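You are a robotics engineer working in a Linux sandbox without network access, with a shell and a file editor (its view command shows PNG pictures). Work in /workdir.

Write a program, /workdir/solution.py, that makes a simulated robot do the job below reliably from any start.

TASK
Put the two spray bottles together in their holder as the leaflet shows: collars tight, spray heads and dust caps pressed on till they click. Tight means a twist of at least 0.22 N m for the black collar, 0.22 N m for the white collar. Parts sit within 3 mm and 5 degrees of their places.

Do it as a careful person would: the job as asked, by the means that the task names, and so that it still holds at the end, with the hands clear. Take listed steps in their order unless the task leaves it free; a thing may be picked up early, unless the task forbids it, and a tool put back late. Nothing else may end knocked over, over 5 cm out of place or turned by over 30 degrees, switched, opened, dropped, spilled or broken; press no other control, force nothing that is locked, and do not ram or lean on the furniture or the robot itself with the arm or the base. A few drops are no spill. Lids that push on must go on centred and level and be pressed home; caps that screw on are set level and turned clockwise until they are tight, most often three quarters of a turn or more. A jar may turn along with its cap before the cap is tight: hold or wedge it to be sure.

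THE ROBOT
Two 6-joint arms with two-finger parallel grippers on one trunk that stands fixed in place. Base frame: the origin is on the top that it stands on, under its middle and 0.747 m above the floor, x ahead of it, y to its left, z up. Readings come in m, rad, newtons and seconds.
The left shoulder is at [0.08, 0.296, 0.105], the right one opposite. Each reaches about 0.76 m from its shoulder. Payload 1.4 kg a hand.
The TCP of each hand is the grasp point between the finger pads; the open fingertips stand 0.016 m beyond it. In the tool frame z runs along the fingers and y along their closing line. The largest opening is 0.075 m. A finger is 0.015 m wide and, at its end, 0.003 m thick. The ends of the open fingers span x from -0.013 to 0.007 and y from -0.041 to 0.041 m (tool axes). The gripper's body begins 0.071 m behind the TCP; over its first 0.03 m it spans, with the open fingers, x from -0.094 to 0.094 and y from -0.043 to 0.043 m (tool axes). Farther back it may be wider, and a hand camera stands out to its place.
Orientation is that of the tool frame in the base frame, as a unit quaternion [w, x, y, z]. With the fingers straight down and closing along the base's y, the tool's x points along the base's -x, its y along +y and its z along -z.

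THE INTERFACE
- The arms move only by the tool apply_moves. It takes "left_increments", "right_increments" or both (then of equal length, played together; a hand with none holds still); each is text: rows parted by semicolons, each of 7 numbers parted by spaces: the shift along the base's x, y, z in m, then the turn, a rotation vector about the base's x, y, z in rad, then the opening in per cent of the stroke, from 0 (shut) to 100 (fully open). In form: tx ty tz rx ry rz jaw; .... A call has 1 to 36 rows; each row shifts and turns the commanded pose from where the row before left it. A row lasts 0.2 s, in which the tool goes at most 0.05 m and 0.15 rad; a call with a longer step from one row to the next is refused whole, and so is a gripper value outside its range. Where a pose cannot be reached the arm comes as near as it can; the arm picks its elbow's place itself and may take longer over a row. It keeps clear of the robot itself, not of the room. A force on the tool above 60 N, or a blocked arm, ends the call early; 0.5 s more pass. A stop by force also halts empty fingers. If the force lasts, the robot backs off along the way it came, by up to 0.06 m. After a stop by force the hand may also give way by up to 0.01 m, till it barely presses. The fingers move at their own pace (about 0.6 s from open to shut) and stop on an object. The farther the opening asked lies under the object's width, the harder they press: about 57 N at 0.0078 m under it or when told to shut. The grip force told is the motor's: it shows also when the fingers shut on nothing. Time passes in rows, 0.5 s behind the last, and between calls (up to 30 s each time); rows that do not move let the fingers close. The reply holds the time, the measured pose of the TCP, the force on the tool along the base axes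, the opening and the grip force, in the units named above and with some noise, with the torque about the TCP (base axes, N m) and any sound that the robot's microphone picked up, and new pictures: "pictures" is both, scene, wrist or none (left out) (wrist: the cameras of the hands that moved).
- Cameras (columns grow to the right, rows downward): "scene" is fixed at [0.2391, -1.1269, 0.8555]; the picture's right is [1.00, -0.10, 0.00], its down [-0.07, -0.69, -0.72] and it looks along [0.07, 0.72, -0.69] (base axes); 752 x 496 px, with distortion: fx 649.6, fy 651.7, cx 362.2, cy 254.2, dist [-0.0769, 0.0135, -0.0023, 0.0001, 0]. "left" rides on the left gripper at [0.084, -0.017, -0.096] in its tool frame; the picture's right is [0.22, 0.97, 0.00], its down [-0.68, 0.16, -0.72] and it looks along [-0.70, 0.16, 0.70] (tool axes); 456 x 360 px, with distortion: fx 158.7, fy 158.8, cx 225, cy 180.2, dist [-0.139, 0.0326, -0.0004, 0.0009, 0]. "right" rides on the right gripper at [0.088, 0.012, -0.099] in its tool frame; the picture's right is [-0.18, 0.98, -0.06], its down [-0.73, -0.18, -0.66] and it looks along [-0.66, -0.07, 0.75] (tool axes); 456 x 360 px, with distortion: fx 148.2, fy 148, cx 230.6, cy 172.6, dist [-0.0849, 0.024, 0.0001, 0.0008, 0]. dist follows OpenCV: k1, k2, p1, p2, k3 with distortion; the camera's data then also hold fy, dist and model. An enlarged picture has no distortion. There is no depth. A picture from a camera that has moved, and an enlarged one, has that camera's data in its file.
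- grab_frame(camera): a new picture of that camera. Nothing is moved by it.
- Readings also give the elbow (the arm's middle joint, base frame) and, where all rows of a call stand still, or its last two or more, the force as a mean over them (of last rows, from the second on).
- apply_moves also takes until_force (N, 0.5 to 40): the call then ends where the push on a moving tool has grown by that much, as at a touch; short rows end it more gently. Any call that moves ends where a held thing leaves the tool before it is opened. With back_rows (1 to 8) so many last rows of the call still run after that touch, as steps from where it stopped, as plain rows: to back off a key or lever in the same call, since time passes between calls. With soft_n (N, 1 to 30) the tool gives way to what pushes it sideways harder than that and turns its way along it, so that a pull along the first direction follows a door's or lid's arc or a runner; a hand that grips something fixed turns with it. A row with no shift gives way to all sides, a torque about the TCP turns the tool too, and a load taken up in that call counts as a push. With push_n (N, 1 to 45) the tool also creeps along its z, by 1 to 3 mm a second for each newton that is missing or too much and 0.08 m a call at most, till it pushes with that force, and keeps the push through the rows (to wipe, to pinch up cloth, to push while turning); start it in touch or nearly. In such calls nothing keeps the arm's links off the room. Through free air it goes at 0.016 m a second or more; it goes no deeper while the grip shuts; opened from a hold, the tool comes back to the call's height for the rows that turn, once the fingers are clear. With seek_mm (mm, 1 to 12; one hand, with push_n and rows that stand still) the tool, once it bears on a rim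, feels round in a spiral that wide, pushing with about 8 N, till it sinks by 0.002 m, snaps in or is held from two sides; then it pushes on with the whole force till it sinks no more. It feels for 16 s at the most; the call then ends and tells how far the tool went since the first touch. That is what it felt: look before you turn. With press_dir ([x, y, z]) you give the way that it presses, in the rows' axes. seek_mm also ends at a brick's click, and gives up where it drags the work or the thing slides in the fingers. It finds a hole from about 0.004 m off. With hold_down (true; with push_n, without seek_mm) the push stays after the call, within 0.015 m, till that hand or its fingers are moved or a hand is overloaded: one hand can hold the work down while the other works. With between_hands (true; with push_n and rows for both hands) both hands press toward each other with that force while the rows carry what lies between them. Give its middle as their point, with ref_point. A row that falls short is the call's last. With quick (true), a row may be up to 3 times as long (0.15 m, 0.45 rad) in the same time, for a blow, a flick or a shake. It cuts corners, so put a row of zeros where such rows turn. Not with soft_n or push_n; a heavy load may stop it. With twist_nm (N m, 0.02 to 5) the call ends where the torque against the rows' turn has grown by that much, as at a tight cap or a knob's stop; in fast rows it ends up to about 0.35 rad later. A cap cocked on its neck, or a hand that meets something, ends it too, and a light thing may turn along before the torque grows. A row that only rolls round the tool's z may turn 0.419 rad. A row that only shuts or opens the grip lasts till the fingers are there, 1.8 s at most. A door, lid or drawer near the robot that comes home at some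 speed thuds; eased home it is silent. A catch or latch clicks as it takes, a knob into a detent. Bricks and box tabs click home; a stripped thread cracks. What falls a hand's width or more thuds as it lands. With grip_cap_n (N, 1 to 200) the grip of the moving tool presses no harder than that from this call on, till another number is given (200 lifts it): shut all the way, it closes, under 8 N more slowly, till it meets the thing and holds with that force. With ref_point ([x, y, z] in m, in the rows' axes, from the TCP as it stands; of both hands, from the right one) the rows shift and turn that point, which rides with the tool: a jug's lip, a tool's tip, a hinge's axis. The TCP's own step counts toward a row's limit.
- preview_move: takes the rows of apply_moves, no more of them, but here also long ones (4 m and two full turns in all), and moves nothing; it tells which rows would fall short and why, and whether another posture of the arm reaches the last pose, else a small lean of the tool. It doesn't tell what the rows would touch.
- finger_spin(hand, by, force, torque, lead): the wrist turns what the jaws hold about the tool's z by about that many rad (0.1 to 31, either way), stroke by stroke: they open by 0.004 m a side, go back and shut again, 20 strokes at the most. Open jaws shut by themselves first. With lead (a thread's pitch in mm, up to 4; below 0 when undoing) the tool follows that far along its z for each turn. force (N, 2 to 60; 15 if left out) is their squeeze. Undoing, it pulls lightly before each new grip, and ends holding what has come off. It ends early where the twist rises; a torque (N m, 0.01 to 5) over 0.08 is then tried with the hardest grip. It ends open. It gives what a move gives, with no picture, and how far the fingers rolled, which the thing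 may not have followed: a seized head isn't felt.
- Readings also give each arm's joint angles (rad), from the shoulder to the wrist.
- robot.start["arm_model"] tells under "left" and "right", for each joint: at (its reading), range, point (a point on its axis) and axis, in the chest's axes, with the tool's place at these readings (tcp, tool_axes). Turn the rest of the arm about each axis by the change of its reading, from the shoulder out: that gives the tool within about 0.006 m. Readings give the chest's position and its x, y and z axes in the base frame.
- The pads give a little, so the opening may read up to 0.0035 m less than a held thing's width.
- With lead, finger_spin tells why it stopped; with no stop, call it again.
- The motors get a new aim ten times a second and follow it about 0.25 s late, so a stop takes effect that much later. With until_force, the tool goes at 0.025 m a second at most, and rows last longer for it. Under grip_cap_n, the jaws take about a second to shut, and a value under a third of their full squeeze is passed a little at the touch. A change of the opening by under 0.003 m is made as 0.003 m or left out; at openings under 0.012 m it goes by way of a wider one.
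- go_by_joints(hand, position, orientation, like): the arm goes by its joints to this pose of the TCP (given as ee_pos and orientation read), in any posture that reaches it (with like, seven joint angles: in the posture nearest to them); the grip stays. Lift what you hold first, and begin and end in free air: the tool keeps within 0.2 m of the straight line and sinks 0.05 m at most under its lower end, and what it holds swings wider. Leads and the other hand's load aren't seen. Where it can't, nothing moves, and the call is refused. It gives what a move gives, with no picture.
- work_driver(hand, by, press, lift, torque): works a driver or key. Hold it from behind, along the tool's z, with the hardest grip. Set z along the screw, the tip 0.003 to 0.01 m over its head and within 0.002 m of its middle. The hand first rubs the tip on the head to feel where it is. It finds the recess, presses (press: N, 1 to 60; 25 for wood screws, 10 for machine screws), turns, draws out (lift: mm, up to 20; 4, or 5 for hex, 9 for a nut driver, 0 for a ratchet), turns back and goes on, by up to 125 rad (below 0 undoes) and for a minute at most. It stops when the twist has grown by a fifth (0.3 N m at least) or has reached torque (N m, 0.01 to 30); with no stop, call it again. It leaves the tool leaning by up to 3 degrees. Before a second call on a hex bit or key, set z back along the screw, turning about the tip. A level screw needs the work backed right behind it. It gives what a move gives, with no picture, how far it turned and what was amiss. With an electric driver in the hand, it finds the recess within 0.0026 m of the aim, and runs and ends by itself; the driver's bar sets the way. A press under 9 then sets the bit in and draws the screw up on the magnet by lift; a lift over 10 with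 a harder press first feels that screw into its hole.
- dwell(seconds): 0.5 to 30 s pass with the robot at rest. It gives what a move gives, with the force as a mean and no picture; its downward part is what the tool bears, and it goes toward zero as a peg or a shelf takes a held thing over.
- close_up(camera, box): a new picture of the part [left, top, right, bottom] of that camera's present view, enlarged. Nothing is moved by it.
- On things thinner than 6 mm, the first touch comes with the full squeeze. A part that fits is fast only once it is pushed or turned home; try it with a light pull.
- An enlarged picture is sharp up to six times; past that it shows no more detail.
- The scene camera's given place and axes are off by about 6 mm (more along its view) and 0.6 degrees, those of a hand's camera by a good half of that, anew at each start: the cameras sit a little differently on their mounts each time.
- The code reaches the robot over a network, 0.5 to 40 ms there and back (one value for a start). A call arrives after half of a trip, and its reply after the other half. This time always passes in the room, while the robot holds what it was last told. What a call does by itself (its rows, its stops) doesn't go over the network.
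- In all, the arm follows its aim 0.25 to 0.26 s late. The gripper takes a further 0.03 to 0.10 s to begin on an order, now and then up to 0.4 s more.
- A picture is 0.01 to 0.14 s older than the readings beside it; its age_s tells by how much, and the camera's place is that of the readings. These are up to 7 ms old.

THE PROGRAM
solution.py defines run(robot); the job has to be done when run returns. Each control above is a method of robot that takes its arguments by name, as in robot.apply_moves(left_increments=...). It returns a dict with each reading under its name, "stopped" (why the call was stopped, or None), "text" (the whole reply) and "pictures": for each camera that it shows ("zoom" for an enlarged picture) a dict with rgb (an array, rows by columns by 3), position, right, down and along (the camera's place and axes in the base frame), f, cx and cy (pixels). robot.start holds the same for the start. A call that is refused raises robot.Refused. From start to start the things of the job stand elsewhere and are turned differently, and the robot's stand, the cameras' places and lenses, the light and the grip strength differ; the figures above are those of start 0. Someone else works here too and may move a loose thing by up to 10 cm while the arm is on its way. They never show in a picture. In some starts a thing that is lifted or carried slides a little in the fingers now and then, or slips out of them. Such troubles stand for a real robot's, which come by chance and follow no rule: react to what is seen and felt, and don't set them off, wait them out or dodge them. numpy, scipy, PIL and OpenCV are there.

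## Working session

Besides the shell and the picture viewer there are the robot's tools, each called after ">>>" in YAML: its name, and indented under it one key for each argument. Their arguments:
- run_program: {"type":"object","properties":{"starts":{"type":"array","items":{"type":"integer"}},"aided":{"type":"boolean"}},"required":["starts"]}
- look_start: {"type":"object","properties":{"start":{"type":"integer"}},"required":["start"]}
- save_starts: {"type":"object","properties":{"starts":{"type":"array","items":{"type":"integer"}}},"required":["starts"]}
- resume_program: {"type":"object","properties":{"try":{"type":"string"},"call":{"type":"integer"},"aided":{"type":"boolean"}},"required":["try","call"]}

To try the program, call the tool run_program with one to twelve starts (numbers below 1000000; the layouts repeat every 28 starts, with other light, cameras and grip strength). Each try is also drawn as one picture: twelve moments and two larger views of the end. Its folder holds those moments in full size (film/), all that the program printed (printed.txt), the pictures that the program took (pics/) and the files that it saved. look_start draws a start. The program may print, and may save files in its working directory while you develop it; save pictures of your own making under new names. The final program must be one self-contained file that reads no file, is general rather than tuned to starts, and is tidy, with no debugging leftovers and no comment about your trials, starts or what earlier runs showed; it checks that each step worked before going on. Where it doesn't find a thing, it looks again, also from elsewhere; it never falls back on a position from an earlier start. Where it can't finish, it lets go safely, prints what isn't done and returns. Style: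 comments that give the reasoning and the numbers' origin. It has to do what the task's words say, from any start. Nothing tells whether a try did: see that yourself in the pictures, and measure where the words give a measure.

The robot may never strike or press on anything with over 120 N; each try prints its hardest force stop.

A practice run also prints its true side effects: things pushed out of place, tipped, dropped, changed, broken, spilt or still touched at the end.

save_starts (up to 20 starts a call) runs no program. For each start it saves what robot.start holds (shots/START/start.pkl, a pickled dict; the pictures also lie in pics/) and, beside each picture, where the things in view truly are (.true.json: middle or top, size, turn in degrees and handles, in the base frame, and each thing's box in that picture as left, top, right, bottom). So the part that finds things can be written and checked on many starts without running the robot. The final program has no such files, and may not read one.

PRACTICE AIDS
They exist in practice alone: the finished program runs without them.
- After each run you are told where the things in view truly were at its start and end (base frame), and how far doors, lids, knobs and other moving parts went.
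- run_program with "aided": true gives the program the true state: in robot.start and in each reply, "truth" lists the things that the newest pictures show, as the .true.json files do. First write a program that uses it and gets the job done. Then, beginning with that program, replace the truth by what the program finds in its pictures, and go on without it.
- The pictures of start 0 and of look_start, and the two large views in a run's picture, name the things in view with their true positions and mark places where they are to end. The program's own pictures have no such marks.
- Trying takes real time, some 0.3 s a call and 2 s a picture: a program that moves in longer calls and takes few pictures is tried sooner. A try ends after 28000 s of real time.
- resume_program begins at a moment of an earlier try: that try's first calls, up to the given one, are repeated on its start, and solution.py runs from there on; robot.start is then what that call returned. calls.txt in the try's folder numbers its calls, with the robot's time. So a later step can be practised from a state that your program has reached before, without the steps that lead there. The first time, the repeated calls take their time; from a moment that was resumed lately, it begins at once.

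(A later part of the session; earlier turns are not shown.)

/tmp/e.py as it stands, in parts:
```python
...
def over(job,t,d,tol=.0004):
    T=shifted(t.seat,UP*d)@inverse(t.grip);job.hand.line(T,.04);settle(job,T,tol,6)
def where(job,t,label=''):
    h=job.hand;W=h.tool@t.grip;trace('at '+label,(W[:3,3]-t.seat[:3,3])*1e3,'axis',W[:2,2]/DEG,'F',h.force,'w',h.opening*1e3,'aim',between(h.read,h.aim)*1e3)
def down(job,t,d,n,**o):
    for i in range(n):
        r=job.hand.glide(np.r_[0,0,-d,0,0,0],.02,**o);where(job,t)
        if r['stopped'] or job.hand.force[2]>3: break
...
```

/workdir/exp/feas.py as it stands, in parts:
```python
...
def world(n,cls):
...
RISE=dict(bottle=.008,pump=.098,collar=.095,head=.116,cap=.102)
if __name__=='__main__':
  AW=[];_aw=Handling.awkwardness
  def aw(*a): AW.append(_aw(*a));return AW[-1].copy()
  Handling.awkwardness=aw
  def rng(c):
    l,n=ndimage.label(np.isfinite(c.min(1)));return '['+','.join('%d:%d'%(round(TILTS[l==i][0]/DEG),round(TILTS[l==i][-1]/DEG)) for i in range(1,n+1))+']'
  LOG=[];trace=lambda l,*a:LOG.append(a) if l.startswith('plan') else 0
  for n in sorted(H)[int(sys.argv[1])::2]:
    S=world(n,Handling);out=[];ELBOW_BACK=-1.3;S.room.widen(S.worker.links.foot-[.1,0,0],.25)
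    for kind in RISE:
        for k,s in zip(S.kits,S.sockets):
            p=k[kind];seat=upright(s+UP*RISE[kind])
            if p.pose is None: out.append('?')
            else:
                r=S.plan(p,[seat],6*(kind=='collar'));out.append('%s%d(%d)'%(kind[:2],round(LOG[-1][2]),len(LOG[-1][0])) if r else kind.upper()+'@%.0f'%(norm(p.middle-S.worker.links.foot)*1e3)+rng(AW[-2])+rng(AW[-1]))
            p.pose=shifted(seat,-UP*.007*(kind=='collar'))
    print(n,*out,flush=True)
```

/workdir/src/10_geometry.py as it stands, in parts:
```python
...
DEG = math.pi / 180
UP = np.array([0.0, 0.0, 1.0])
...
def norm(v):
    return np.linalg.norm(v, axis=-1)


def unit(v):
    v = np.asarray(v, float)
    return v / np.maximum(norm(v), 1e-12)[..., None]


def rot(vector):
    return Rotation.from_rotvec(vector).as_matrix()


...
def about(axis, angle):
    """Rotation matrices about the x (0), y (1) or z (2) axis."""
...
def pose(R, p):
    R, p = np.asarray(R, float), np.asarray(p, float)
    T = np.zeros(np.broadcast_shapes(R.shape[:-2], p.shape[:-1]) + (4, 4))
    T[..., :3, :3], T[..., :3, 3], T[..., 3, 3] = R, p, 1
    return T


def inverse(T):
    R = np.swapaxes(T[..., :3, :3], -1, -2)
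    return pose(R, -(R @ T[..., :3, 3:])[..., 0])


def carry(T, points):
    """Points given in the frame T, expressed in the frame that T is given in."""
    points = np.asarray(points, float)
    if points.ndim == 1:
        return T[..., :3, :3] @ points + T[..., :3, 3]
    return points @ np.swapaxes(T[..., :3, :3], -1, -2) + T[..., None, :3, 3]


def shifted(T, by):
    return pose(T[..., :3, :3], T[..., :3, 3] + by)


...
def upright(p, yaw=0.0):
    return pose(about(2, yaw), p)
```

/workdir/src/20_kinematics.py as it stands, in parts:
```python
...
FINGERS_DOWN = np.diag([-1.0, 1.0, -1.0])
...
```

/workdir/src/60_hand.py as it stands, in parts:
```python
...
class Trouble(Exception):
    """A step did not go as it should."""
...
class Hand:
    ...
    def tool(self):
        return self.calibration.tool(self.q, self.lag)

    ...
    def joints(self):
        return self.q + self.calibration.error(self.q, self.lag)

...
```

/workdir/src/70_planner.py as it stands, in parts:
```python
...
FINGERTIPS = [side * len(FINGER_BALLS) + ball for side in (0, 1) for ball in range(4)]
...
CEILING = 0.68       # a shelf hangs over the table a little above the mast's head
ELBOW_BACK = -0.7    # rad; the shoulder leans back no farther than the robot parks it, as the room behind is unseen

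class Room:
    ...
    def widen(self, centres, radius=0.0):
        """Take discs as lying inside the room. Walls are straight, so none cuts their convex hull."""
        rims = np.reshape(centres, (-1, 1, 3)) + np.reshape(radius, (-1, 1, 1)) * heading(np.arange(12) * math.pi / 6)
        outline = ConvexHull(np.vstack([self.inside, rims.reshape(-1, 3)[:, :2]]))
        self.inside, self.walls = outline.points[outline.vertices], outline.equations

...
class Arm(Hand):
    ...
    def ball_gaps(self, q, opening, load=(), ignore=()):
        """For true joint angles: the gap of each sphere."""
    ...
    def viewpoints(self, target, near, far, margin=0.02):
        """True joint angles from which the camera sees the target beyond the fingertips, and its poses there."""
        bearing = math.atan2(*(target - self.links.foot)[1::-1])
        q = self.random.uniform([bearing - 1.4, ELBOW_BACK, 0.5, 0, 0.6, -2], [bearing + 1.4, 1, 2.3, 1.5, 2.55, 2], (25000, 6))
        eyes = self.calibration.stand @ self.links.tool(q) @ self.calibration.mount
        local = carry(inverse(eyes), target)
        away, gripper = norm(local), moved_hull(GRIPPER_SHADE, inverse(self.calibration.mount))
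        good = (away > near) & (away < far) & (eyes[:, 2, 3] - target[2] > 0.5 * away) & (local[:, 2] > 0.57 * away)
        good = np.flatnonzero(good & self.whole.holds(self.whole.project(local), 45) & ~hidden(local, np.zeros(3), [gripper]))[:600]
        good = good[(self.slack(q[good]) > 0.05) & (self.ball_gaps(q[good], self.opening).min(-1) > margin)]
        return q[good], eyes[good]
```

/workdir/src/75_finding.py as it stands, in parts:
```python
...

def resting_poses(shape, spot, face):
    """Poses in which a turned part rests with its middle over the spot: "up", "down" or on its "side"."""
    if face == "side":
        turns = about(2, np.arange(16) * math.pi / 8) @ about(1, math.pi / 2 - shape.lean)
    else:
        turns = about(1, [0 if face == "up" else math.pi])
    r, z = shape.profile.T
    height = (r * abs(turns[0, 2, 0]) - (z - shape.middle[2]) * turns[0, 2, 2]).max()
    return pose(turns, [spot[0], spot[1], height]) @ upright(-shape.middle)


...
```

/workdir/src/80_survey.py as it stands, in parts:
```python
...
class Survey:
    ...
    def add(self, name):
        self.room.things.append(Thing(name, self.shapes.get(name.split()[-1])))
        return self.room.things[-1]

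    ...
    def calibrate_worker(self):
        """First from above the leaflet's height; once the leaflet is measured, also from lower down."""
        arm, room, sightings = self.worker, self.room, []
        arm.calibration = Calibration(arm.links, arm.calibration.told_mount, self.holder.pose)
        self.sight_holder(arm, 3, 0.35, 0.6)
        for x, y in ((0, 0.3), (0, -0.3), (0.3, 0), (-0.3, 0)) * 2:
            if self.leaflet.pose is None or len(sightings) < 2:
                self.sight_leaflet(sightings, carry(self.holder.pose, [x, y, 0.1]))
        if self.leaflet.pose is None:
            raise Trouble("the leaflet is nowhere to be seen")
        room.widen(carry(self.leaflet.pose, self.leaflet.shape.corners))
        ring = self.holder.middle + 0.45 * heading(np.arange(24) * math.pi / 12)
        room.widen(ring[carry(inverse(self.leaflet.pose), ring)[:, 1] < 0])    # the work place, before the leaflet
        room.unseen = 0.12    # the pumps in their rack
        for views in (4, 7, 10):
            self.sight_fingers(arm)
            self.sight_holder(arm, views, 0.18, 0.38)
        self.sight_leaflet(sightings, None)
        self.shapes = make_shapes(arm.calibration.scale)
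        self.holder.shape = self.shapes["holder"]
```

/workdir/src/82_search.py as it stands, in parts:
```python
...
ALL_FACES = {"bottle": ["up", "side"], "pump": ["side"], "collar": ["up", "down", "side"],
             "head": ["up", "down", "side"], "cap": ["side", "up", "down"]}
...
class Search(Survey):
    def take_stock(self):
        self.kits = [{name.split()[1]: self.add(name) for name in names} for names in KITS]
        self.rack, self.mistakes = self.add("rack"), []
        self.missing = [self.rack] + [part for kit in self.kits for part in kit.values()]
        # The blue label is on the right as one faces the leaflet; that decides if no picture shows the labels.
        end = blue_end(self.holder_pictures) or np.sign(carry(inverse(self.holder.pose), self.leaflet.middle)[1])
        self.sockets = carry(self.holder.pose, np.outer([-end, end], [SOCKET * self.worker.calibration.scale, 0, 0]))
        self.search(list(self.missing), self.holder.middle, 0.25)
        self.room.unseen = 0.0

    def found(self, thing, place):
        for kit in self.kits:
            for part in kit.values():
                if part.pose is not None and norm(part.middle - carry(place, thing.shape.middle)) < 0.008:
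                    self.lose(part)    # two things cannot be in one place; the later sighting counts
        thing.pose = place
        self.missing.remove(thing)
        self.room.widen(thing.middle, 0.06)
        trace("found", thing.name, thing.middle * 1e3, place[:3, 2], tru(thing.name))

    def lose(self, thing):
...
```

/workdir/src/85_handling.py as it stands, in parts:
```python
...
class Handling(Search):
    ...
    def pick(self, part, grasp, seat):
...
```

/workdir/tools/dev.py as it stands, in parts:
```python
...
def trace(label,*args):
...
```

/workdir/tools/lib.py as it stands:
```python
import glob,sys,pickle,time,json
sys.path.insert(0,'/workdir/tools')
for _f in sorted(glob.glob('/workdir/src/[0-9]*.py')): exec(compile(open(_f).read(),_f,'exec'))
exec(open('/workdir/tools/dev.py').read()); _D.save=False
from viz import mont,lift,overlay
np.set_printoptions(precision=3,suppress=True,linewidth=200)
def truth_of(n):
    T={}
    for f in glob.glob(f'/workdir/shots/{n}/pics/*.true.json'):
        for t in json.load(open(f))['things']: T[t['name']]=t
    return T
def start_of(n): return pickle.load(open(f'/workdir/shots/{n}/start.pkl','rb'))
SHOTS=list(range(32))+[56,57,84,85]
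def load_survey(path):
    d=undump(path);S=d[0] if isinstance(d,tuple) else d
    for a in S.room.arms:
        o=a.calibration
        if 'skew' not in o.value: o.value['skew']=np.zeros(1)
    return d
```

View /tmp/m.png

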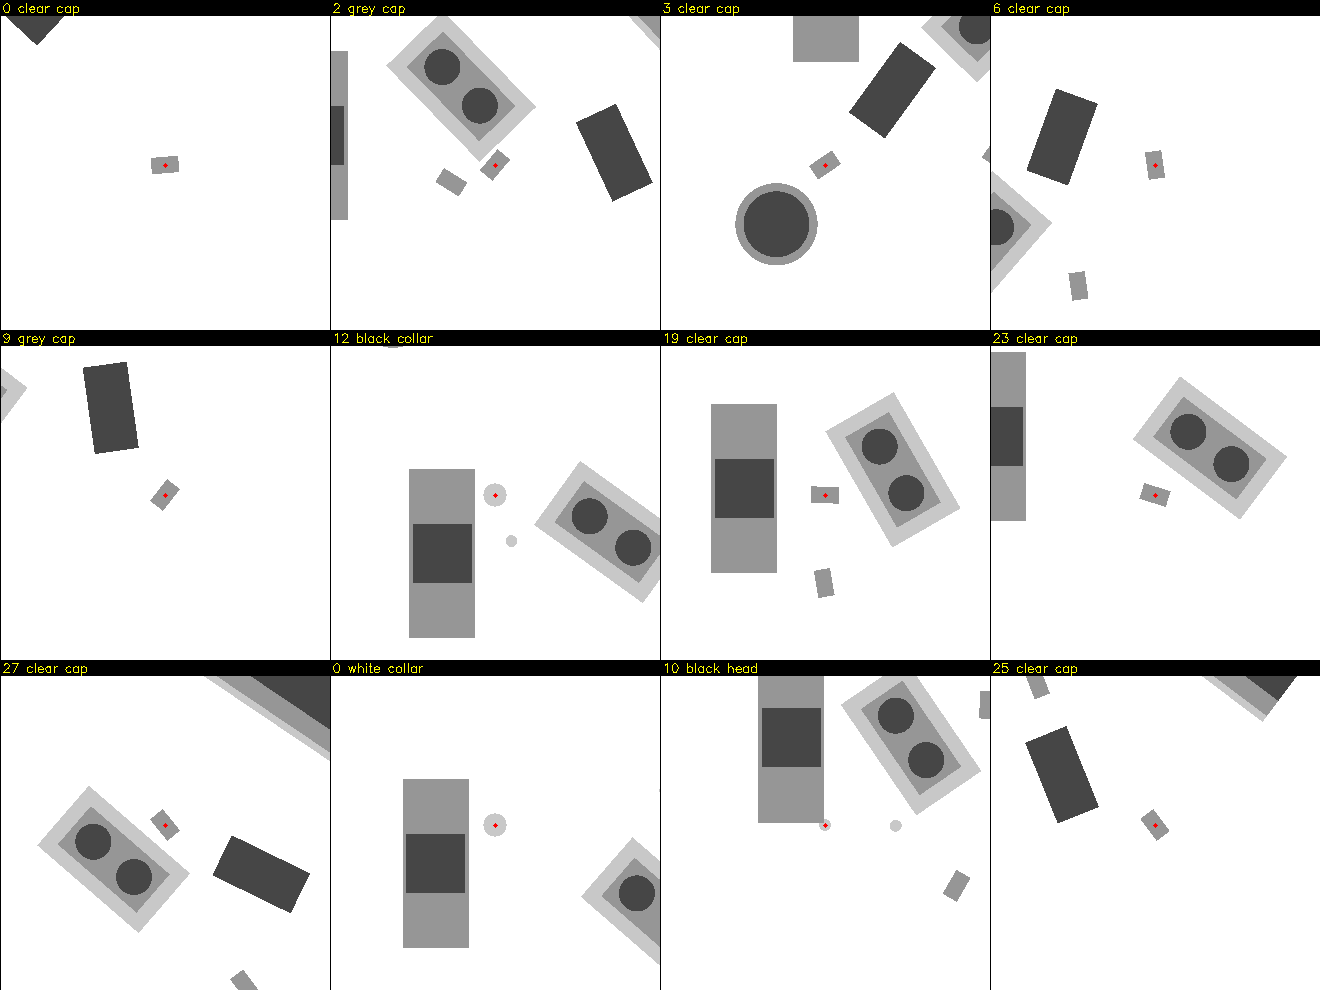

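```bash
cd /workdir
cat > src/84_grasping.py <<'E'
# ---------------------------------------------------------------------------------------------
# Choosing grasps. The parts are round, so the tool may stand at any bearing about their axis, but
# its tilt to that axis stays as it was picked. Where no one grasp suits both a part's resting
# place and its seat, the part is set down in between, and the other arm may take it on from there.
# ---------------------------------------------------------------------------------------------

# height: where on its axis a part is held. floor: how low on it the fingertips may come. width: its
# thickness there. squeeze: N. lift: how far above its seat it is clear of what it goes into or over.
Hold = namedtuple("Hold", "height floor width squeeze lift")
HOLDS = {"bottle": Hold(0.048, 0.030, 0.0436, 35, 0.026), "pump": Hold(0.0085, 0.003, 0.0118, 20, 0.089),
         "collar": Hold(0.0072, 0.0, 0.0276, 25, 0.032), "head": Hold(0.007, 0.0, 0.0144, 20, 0.013),
         "cap": Hold(0.019, 0.005, 0.0249, 20, 0.033)}
Grasp = namedtuple("Grasp", "tool width cost")    # tool: its pose in the part's frame
Pick = namedtuple("Pick", "arm grasp turned opening goal")
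FINGERTIP = 0.016    # beyond the TCP
BEARINGS = np.arange(0, 360, 10) * DEG
SPINS = upright([0, 0, 0], BEARINGS)
HOP_COST = 1.0       # for each pick
OTHER_ARM_COST = 3.0


def grasps_of(part):
    """All grasps of a part, as one Grasp of arrays. Deep ones from straight above, across the axis, cost least."""
    hold, shape, found = HOLDS[part.kind], part.shape, []
    for past, cost in ((0.008, 0), (0.0055, 0.15), (0.0035, 0.6)):    # how far the fingertips reach past the axis
        for tilt in np.arange(-175, 181, 5) * DEG:
            R, height = about(1, -tilt) @ FINGERS_DOWN, hold.height + 0.0022 * math.cos(tilt)
            if height - past * math.cos(tilt) - 0.0065 * abs(math.sin(tilt)) > hold.floor:    # the tips are 13 mm wide
                found.append((pose(R, UP * height - R[:, 2] * (FINGERTIP - past)), hold.width, cost + 0.5 * abs(tilt)))
        if shape.top - shape.bottom < 0.05:
            for R in about(0, [math.pi / 2, -math.pi / 2]) @ FINGERS_DOWN:    # end to end, only to shift it
                found.append((pose(R, shape.middle - R[:, 2] * (FINGERTIP - past)), shape.top, cost + 1.5))
    return Grasp(*(np.array(column) for column in zip(*found)))


def lies(place):
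    return abs(place[2, 2]) < 0.7


def yawed(place, centre, angle):
    return upright(centre, angle) @ shifted(place, -centre)


def standoff(part):
    """From how far the fingers come at a part, so that they start clear of it."""
    return part.shape.top - HOLDS[part.kind].height + 0.022


def drawn_back(arm, T, distance):
    """Tool poses moved away from the work, half along the fingers and half upward.

    Far out the tool also tips outward a little, since the arm may have no length to spare.
    """
    outward = (T[..., :3, 3] - arm.links.foot) * [1, 1, 0]
    tip = np.cross(unit(outward), UP) * (1.5 * distance * (norm(outward) > 0.3))[..., None]
    return pose(rot(tip) @ T[..., :3, :3], T[..., :3, 3] + distance * unit(UP - T[..., :3, 2]))


class Grasping(Search):
    def awkwardness(self, arm, part, tools, opening, lift, care):
        """A cost for each tool pose and the way to and from it; infinite where the arm cannot do that.

        lift: how far the tool must be able to go straight up. care: 1 for the full margins.
        """
        # The fingers come from above, and a part on the table leaves no room for one finger much below the other.
        cost = np.where((np.abs(tools[:, 2, 1]) < 0.55) & (tools[:, 2, 2] < 0.05), 8 * tools[:, 2, 1] ** 2, np.inf)
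        ignore = [part] + [self.worker] * (arm is not self.worker)    # the worker would make room first
        for station in range(3 if lift else 2):
            left = np.flatnonzero(np.isfinite(cost))
            if not len(left):
                break
            T = tools[left]
            q = arm.calibration.joints([T, drawn_back(arm, T, standoff(part)), shifted(T, UP * lift)][station])
            slack = arm.slack(q)
            cost[left] += np.where(slack > 0.04 * care, np.maximum(0.25 - slack, 0), np.inf)
            left, q = left[slack > 0.04 * care], q[slack > 0.04 * care]
            gaps = arm.ball_gaps(q, opening, ignore=ignore)
            gaps[:, FINGERTIPS] += 0.0025    # they have to come close to what the part rests on
            strain = 0.04 * np.abs(q[:, 5]) + 0.15 * (q[:, 4] - math.pi / 2) ** 2 + 12 * norm(np.maximum(0.015 - gaps, 0))
            cost[left] += np.where(gaps.min(-1) > 0.004 * care, strain, np.inf)
        return cost

    def options(self, arm, part, grasps, place, play=0.011, lift=0.0, twist=0, care=1.0, spins=SPINS):
        """For each grasp of a part at that place: the least cost, and the place as turned about its axis for it.

        play: by how much the jaws are wider than the part. twist: by how many steps of bearing the tool
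        must be able to turn clockwise from there.
        """
        turned = place @ spins
        tools, cost = turned @ grasps.tool[:, None], np.zeros((len(grasps.tool), len(spins)))
        for width in np.unique(grasps.width):
            rows = grasps.width == width
            cost[rows] = self.awkwardness(arm, part, tools[rows].reshape(-1, 4, 4), width + play, lift, care).reshape(-1, len(spins))
        cost = np.mean([np.roll(cost, step, 1) for step in range(twist + 1)], 0)
        return cost.min(1), turned[cost.argmin(1)]

    def ways_to_pick(self, arm, part, grasps):
        """For each grasp: its cost, the part's pose once the jaws have shut, and their play before."""
        # A lying part that is met askew swivels between the pads as they close.
        skews = np.array([0, -15, 15, -28, 28] if lies(part.pose) and part.shape.top < 0.05 else [0]) * DEG
        plays = 0.011 + 0.03 * np.abs(skews)
        centre, lift = carry(part.pose, UP * HOLDS[part.kind].height), HOLDS[part.kind].lift * self.sunk(part)
        costs, turned = (np.array(c) for c in zip(*[self.options(arm, part, grasps, yawed(part.pose, centre, skew), play, lift)
                                                    for skew, play in zip(skews, plays)]))
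        costs += 3 * np.abs(skews)[:, None]
        best = costs.argmin(0)
        return costs.min(0), turned[best, np.arange(len(best))], plays[best]

    def sunk(self, part):
        """Whether a part stands in or over something, so that it has to come off straight up."""
        return not lies(part.pose) and part.pose[2, 2] > 0 and part.pose[2, 3] > 0.005

    def free_places(self, part, count):
        """Poses in which the part could be set down. Between things that stand on the table there is table."""
        corners = np.array(self.on_table + [self.holder.middle] + [arm.links.foot for arm in self.room.arms] * 2) * [1, 1, 0]
        spots = self.random.dirichlet(np.full(len(corners), 0.15), 600) @ corners
        gaps = self.room.gaps(spots + UP * 0.005, [part, *self.room.arms])
        spots = spots[np.argsort(-np.minimum(gaps, 0.07), kind="stable")[:count]]
        faces = ALL_FACES[part.kind][:2] + ["side"]
        return [self.random.choice(resting_poses(part.shape, spot, faces[n % len(faces)])) for n, spot in enumerate(spots)]

    def plan(self, part, seat, twist=0):
        """The next pick on a part's way to its seat. Its goal is a place to set it down, or None for the seat."""
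        grasps, arms, places = grasps_of(part), [self.worker, self.helper], []
        picks = [self.ways_to_pick(arm, part, grasps) for arm in arms]
        # By place (where it is, its seat, then free places), arm and grasp.
        costs = [[pick[0] for pick in picks],
                 [self.options(arm, part, grasps, seat, lift=HOLDS[part.kind].lift, twist=twist)[0] for arm in arms]]
        extra = HOP_COST + grasps.cost + [[0], [OTHER_ARM_COST]]
        for more, good_enough in ((0, 4), (18, 7), (30, np.inf), (48, np.inf)):
            for place in self.free_places(part, more):
                places.append(place)
                costs.append([self.options(arm, part, grasps, place, care=1.2, spins=SPINS[::3])[0] for arm in arms])
            table = np.array(costs)
            hops = np.array([(row + table + extra).min((1, 2)) for row in table])
            onward = np.where(np.arange(len(hops)) == 1, 0, np.inf)
            for _ in range(3):
                onward = np.minimum(onward, (hops + onward).min(1))
            goal = (hops[0] + onward).argmin()
            if (hops[0] + onward)[goal] < good_enough:
                who, how = np.unravel_index((table[0] + table[goal] + extra).argmin(), extra.shape)
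                grasp = Grasp(*(column[how] for column in grasps))
                trace("plan " + part.name, arms[who].side, "goal", goal, "tilt %.0f" % (math.atan2(grasp.tool[0, 2], -grasp.tool[2, 2]) / DEG), "w", grasp.width,
                      "costs", np.array([table[0, who, how], table[goal, who, how], grasp.cost, onward[goal]]), "play", picks[who][2][how])
                return Pick(arms[who], grasp, inverse(part.pose) @ picks[who][1][how], grasp.width + picks[who][2][how],
                            None if goal == 1 else places[goal - 2])
        raise Trouble(f"no grasp takes the {part.name} to its place")


E
python - <<'E'
def sub(f,a,b):
    s=open(f).read();assert s.count(a)==1,(f,a,s.count(a));open(f,'w').write(s.replace(a,b))
sub('src/82_search.py','self.rack, self.mistakes = self.add("rack"), []','self.rack, self.mistakes, self.on_table = self.add("rack"), [], []')
sub('src/82_search.py','        self.room.widen(thing.middle, 0.06)\n','        self.room.widen(thing.middle, 0.06)\n        self.on_table.append(thing.middle)\n')
sub('src/70_planner.py','ELBOW_BACK = -0.7    # rad; the shoulder leans back no farther than the robot parks it, as the room behind is unseen','ELBOW_BACK = -1.25   # rad; how far the shoulder may lean back, for work right at the arm\'s foot')
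sub('src/70_planner.py','[bearing - 1.4, ELBOW_BACK, 0.5','[bearing - 1.4, -0.7, 0.5')
sub('src/80_survey.py','''        room.unseen = 0.12    # the pumps''','''        room.widen(arm.links.foot - [0.1, 0, 0], 0.22)    # the robot stands at the table's open side
        room.unseen = 0.12    # the pumps''')
s=open('exp/feas.py').read()
s=s[:s.index("if __name__")]+'''if __name__=='__main__':
  LOG=[];trace=lambda l,*a:LOG.append(a) if l.startswith('plan') else 0
  for n in ([int(x) for x in sys.argv[2:]] or sorted(H))[int(sys.argv[1])::2]:
    S=world(n,Grasping);out=[];S.room.widen(S.worker.links.foot-[.1,0,0],.22);W=S.worker;t0=time.time()
    for kind in RISE:
        for k,s in zip(S.kits,S.sockets):
            p=k[kind];seat=upright(s+UP*RISE[kind]);o=kind[:2]
            try:
              for hop in range(5):
                if p.pose is None: o+='?';break
                r=S.plan(p,seat,6*(kind=='collar'));L=LOG[-1];o+='>'*(hop>0)+'*'*(r.arm is not W)+('E' if L[5]!=HOLDS[kind].width else L[3][5:])+'~'*int(L[9]>.012)+('(%.1f)'%L[7][:3].sum())*int(L[7][:3].sum()>2)
                if r.arm is not S.worker: S.worker,S.helper=S.helper,S.worker
                if r.goal is None: break
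                p.pose=r.goal
            except Trouble: o+='FAIL@%.0f'%(norm(p.middle-W.links.foot)*1e3)
            out.append(o);p.pose=shifted(seat,-UP*.007*(kind=='collar'))
    print(n,*out,'%.0fs'%(time.time()-t0),flush=True)
'''
open('exp/feas.py','w').write(s)
E
mv src/85_handling.py old/85_handling_v1.py
export OMP_NUM_THREADS=1; time (python exp/feas.py 0 > /tmp/o0 & python exp/feas.py 1 > /tmp/o1; wait); sort -n /tmp/o0 /tmp/o1
```

```text
0 bo5 bo5 pu20 pu25 co10 co-15>10 he10 he20 ca110>55 caFAIL@668 22s
1 bo5 bo0 pu25 pu20 co5 co15 he15 he20 ca-40>15 ca*90 12s
2 bo5 bo5 pu20 pu20 co0 co10 he15 he10 ca60~(3.4) ca55 9s
3 bo5 bo15 pu20 pu20 co10 co10 he10 he15 ca80(2.1) caE(2.7)>-45 10s
4 bo5 bo5 pu20 pu20 co15 co10 he15 he10 ca65 ca85~(3.7) 7s
6 bo5 bo5 pu20 pu20 co35 co10 he35 he10 ca70 ca-65(2.1) 6s
7 bo15 bo5 pu20 pu20 co10 co10 he5 he10 ca-45~(2.8) ca-60 6s
8 bo5 bo5 pu30 pu25 co10 co10 he10 he10 ca80 ca55 5s
9 bo5 bo0 pu30 pu35 co10 co10 he10 he10 ca60 ca-70~(2.7) 5s
10 bo0 bo5 pu25 pu20 co-15>5 co10 he-30>20 he15 ca60>*60 ca*-55>*55 20s
11 bo5 bo5 pu25 pu30 co10 co10 he10 he10 ca75 ca100>60 9s
12 bo5 bo5 pu20 pu20 co-35>10 co10 he-20 he10 ca-45 ca70 8s
13 bo5 bo5 pu30 pu20 co10 co10 he15 he10 ca55 ca60 6s
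14 bo0 bo5 puFAIL@623 pu40 co15 co? he40 he25 ca-70 ca85 7s
17 bo5 bo5 pu20 pu30 co15 co20 he10 he15 ca55 ca70 6s
18 bo0 bo5 pu20 pu30 co10 co10 he15 he10 ca-60 ca55 6s
19 bo5 bo5 pu20 pu20 co20 co10 he15 he15 ca-65>55 caE~(2.7)>55 12s
20 bo0 bo5 pu30 pu20 co10 co45 he-15 he10 ca80(2.1) ca55 6s
21 bo5 bo5 pu35 pu30 co10 co10 he10 he10 ca75 ca-45 5s
22 bo5 bo10 pu30 pu35 co10 co10 he30 he10 ca60 ca70 6s
23 bo5 bo5 pu30 pu20 co10 co10 he10 he15 ca-45 ca-45~(2.1) 5s
24 bo5 bo*40 pu20 puFAIL@200 co0 coFAIL@245 he20 he*40 ca100>*60 ca80>*60 33s
25 bo5 bo5 pu20 pu20 co10 co10 he15 he10 ca55 ca110>60 9s
26 bo10 bo0 pu20 pu30 co10 co30 he10 heFAIL@672 ca105>60 ca55 17s
27 bo5 bo5 pu20 pu30 co10 co10 he10 he10 ca85(3.1) ca-75~(3.6) 10s
real	2m19.339s
user	4m9.992s
sys	0m1.014s
```

```bash
cd /workdir && cat > tools/ed.py <<'E'
def sub(f,a,b):
    import glob
    f,=glob.glob('/workdir/src/%s*.py'%f) if not f.endswith('.py') else [f]
    s=open(f).read();assert s.count(a)==1,(f,a,s.count(a));open(f,'w').write(s.replace(a,b))
E
python - <<'E'
exec(open('tools/ed.py').read())
sub('84','Hold(0.0085, 0.003,','Hold(0.0098, 0.0028,')
sub('84','''def yawed(place, centre, angle):
    return upright(centre, angle) @ shifted(place, -centre)''','''def swivelled(place, centre, turn):
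    return pose(rot(turn), centre) @ shifted(place, -centre)''')
sub('84','''        # A lying part that is met askew swivels between the pads as they close.
        skews = np.array([0, -15, 15, -28, 28] if lies(part.pose) and part.shape.top < 0.05 else [0]) * DEG
        plays = 0.011 + 0.03 * np.abs(skews)
        centre, lift = carry(part.pose, UP * HOLDS[part.kind].height), HOLDS[part.kind].lift * self.sunk(part)
        costs, turned = (np.array(c) for c in zip(*[self.options(arm, part, grasps, yawed(part.pose, centre, skew), play, lift)
                                                    for skew, play in zip(skews, plays)]))
        costs += 3 * np.abs(skews)[:, None]''','''        centre, lift = carry(part.pose, UP * HOLDS[part.kind].height), HOLDS[part.kind].lift * self.sunk(part)
        # Where room or reach is short, a small part may be met askew: it swivels between the pads as they close.
        axis = UP if lies(part.pose) else unit(centre - arm.links.foot)
        skews = np.array([0, 0] + [-10, 10, -20, 20, -30, 30] * (part.kind not in ("bottle", "pump") and not lift)) * DEG
        plays = np.append(0.012, 0.005 + 0.02 * np.abs(skews[1:]))
        costs, turned = (np.array(c) for c in zip(*[self.options(arm, part, grasps, swivelled(part.pose, centre, axis * skew), play, lift)
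                                                    for skew, play in zip(skews, plays)]))
        costs[1:] += 0.5 + 4 * np.abs(skews[1:, None])''')
sub('84','''    def free_places(self, part, count):
        """Poses in which the part could be set down. Between things that stand on the table there is table."""
''','''    def free_places(self, part, count, lean):
        """Poses in which the part could be let go, leaning by up to that much, from which it drops onto a face."""
        # Between things that stand on the table there is table.
''')
sub('84','''        return [self.random.choice(resting_poses(part.shape, spot, faces[n % len(faces)])) for n, spot in enumerate(spots)]''',
'''        return [self.random.choice(resting_poses(part.shape, spot, faces[n % 3], self.random.uniform(-0.7, 1) * lean))
                for n, spot in enumerate(spots)]''')
sub('84','''        for more, good_enough in ((0, 4), (18, 7), (30, np.inf), (48, np.inf)):
            for place in self.free_places(part, more):''','''        for more, lean, good_enough in ((0, 0, 4), (18, 0, 7), (24, 0, np.inf), (48, 0.4, np.inf)):
            for place in self.free_places(part, more, lean):''')
sub('75','def resting_poses(shape, spot, face):','def resting_poses(shape, spot, face, lean=0.0):')
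sub('75','math.pi / 2 - shape.lean)','math.pi / 2 - shape.lean - lean)')
E
cat > /tmp/a.py <<'E'
__name__='x';exec(open('/workdir/exp/feas.py').read())
trace=lambda *a:0
for n,kind in((0,'cap'),(26,'head')):
    S=world(n,Grasping);a=S.worker;p=S.kits[1][kind];W=p.pose;G=grasps_of(p);d=unit((p.middle-a.links.foot)*[1,1,0]);S.room.widen(p.middle,.2)
    print(n,p.middle,d,W[:3,2])
    for yaw in ((0,30,60,90,120,150) if kind=='cap' else (0,)):
      o=[]
      for dr in(-.03,-.015,0,.01,.02):
        p.pose=shifted(W,d*dr);p.pose=swivelled(p.pose,p.middle,UP*yaw*DEG);t0=time.time();c,t,pl=S.ways_to_pick(a,p,G);i=(c+G.cost).argmin();T=t[i]@G.tool[i]
        o.append('%.1f pl%.0f lv%.0f t%.0f %s'%(c[i],pl[i]*1e3,math.asin(T[2,1])/DEG,math.acos(-T[2,2])/DEG,'E'*int(G.width[i]!=HOLDS[kind].width)) if np.isfinite(c[i]) else '-')
      print(yaw,o,'%.1fs'%(time.time()-t0))
E
export OMP_NUM_THREADS=1; python /tmp/a.py & python exp/feas.py 0 14 0 24 0 > /tmp/o0; wait; cat /tmp/o0
```

```text
0 [ 0.628 -0.652  0.013] [ 0.85  -0.527  0.   ] [0.996 0.087 0.   ]
0 ['0.5 pl12 lv-10 t41 ', '0.5 pl12 lv-10 t46 ', '1.7 pl8 lv-10 t46 ', '-', '-'] 0.2s
30 ['1.8 pl5 lv20 t32 ', '3.1 pl15 lv-10 t46 ', '-', '-', '-'] 0.1s
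60 ['0.2 pl12 lv0 t40 E', '-', '-', '-', '-'] 0.1s
90 ['0.6 pl12 lv10 t46 ', '1.7 pl8 lv10 t46 ', '-', '-', '-'] 0.1s
120 ['1.7 pl8 lv10 t41 ', '0.4 pl12 lv10 t41 ', '1.4 pl8 lv0 t45 ', '1.6 pl8 lv10 t46 ', '-'] 0.2s
150 ['0.2 pl12 lv0 t45 ', '0.2 pl12 lv0 t45 ', '0.2 pl12 lv0 t45 ', '1.7 pl8 lv-10 t46 ', '-'] 0.2s
26 [ 0.685 -0.546  0.007] [ 0.931 -0.366  0.   ] [0. 0. 1.]
0 ['-', '-', '-', '-', '-'] 0.2s
14 bo0 bo5 pu55 pu45 co15 co? he40 he25 ca-70 ca85 8s
24 bo5 bo*40 pu*80 pu*80 co0 co-45(2.8)>*55 he*20 he*40 ca100>*60 ca-65>*60 35s
```

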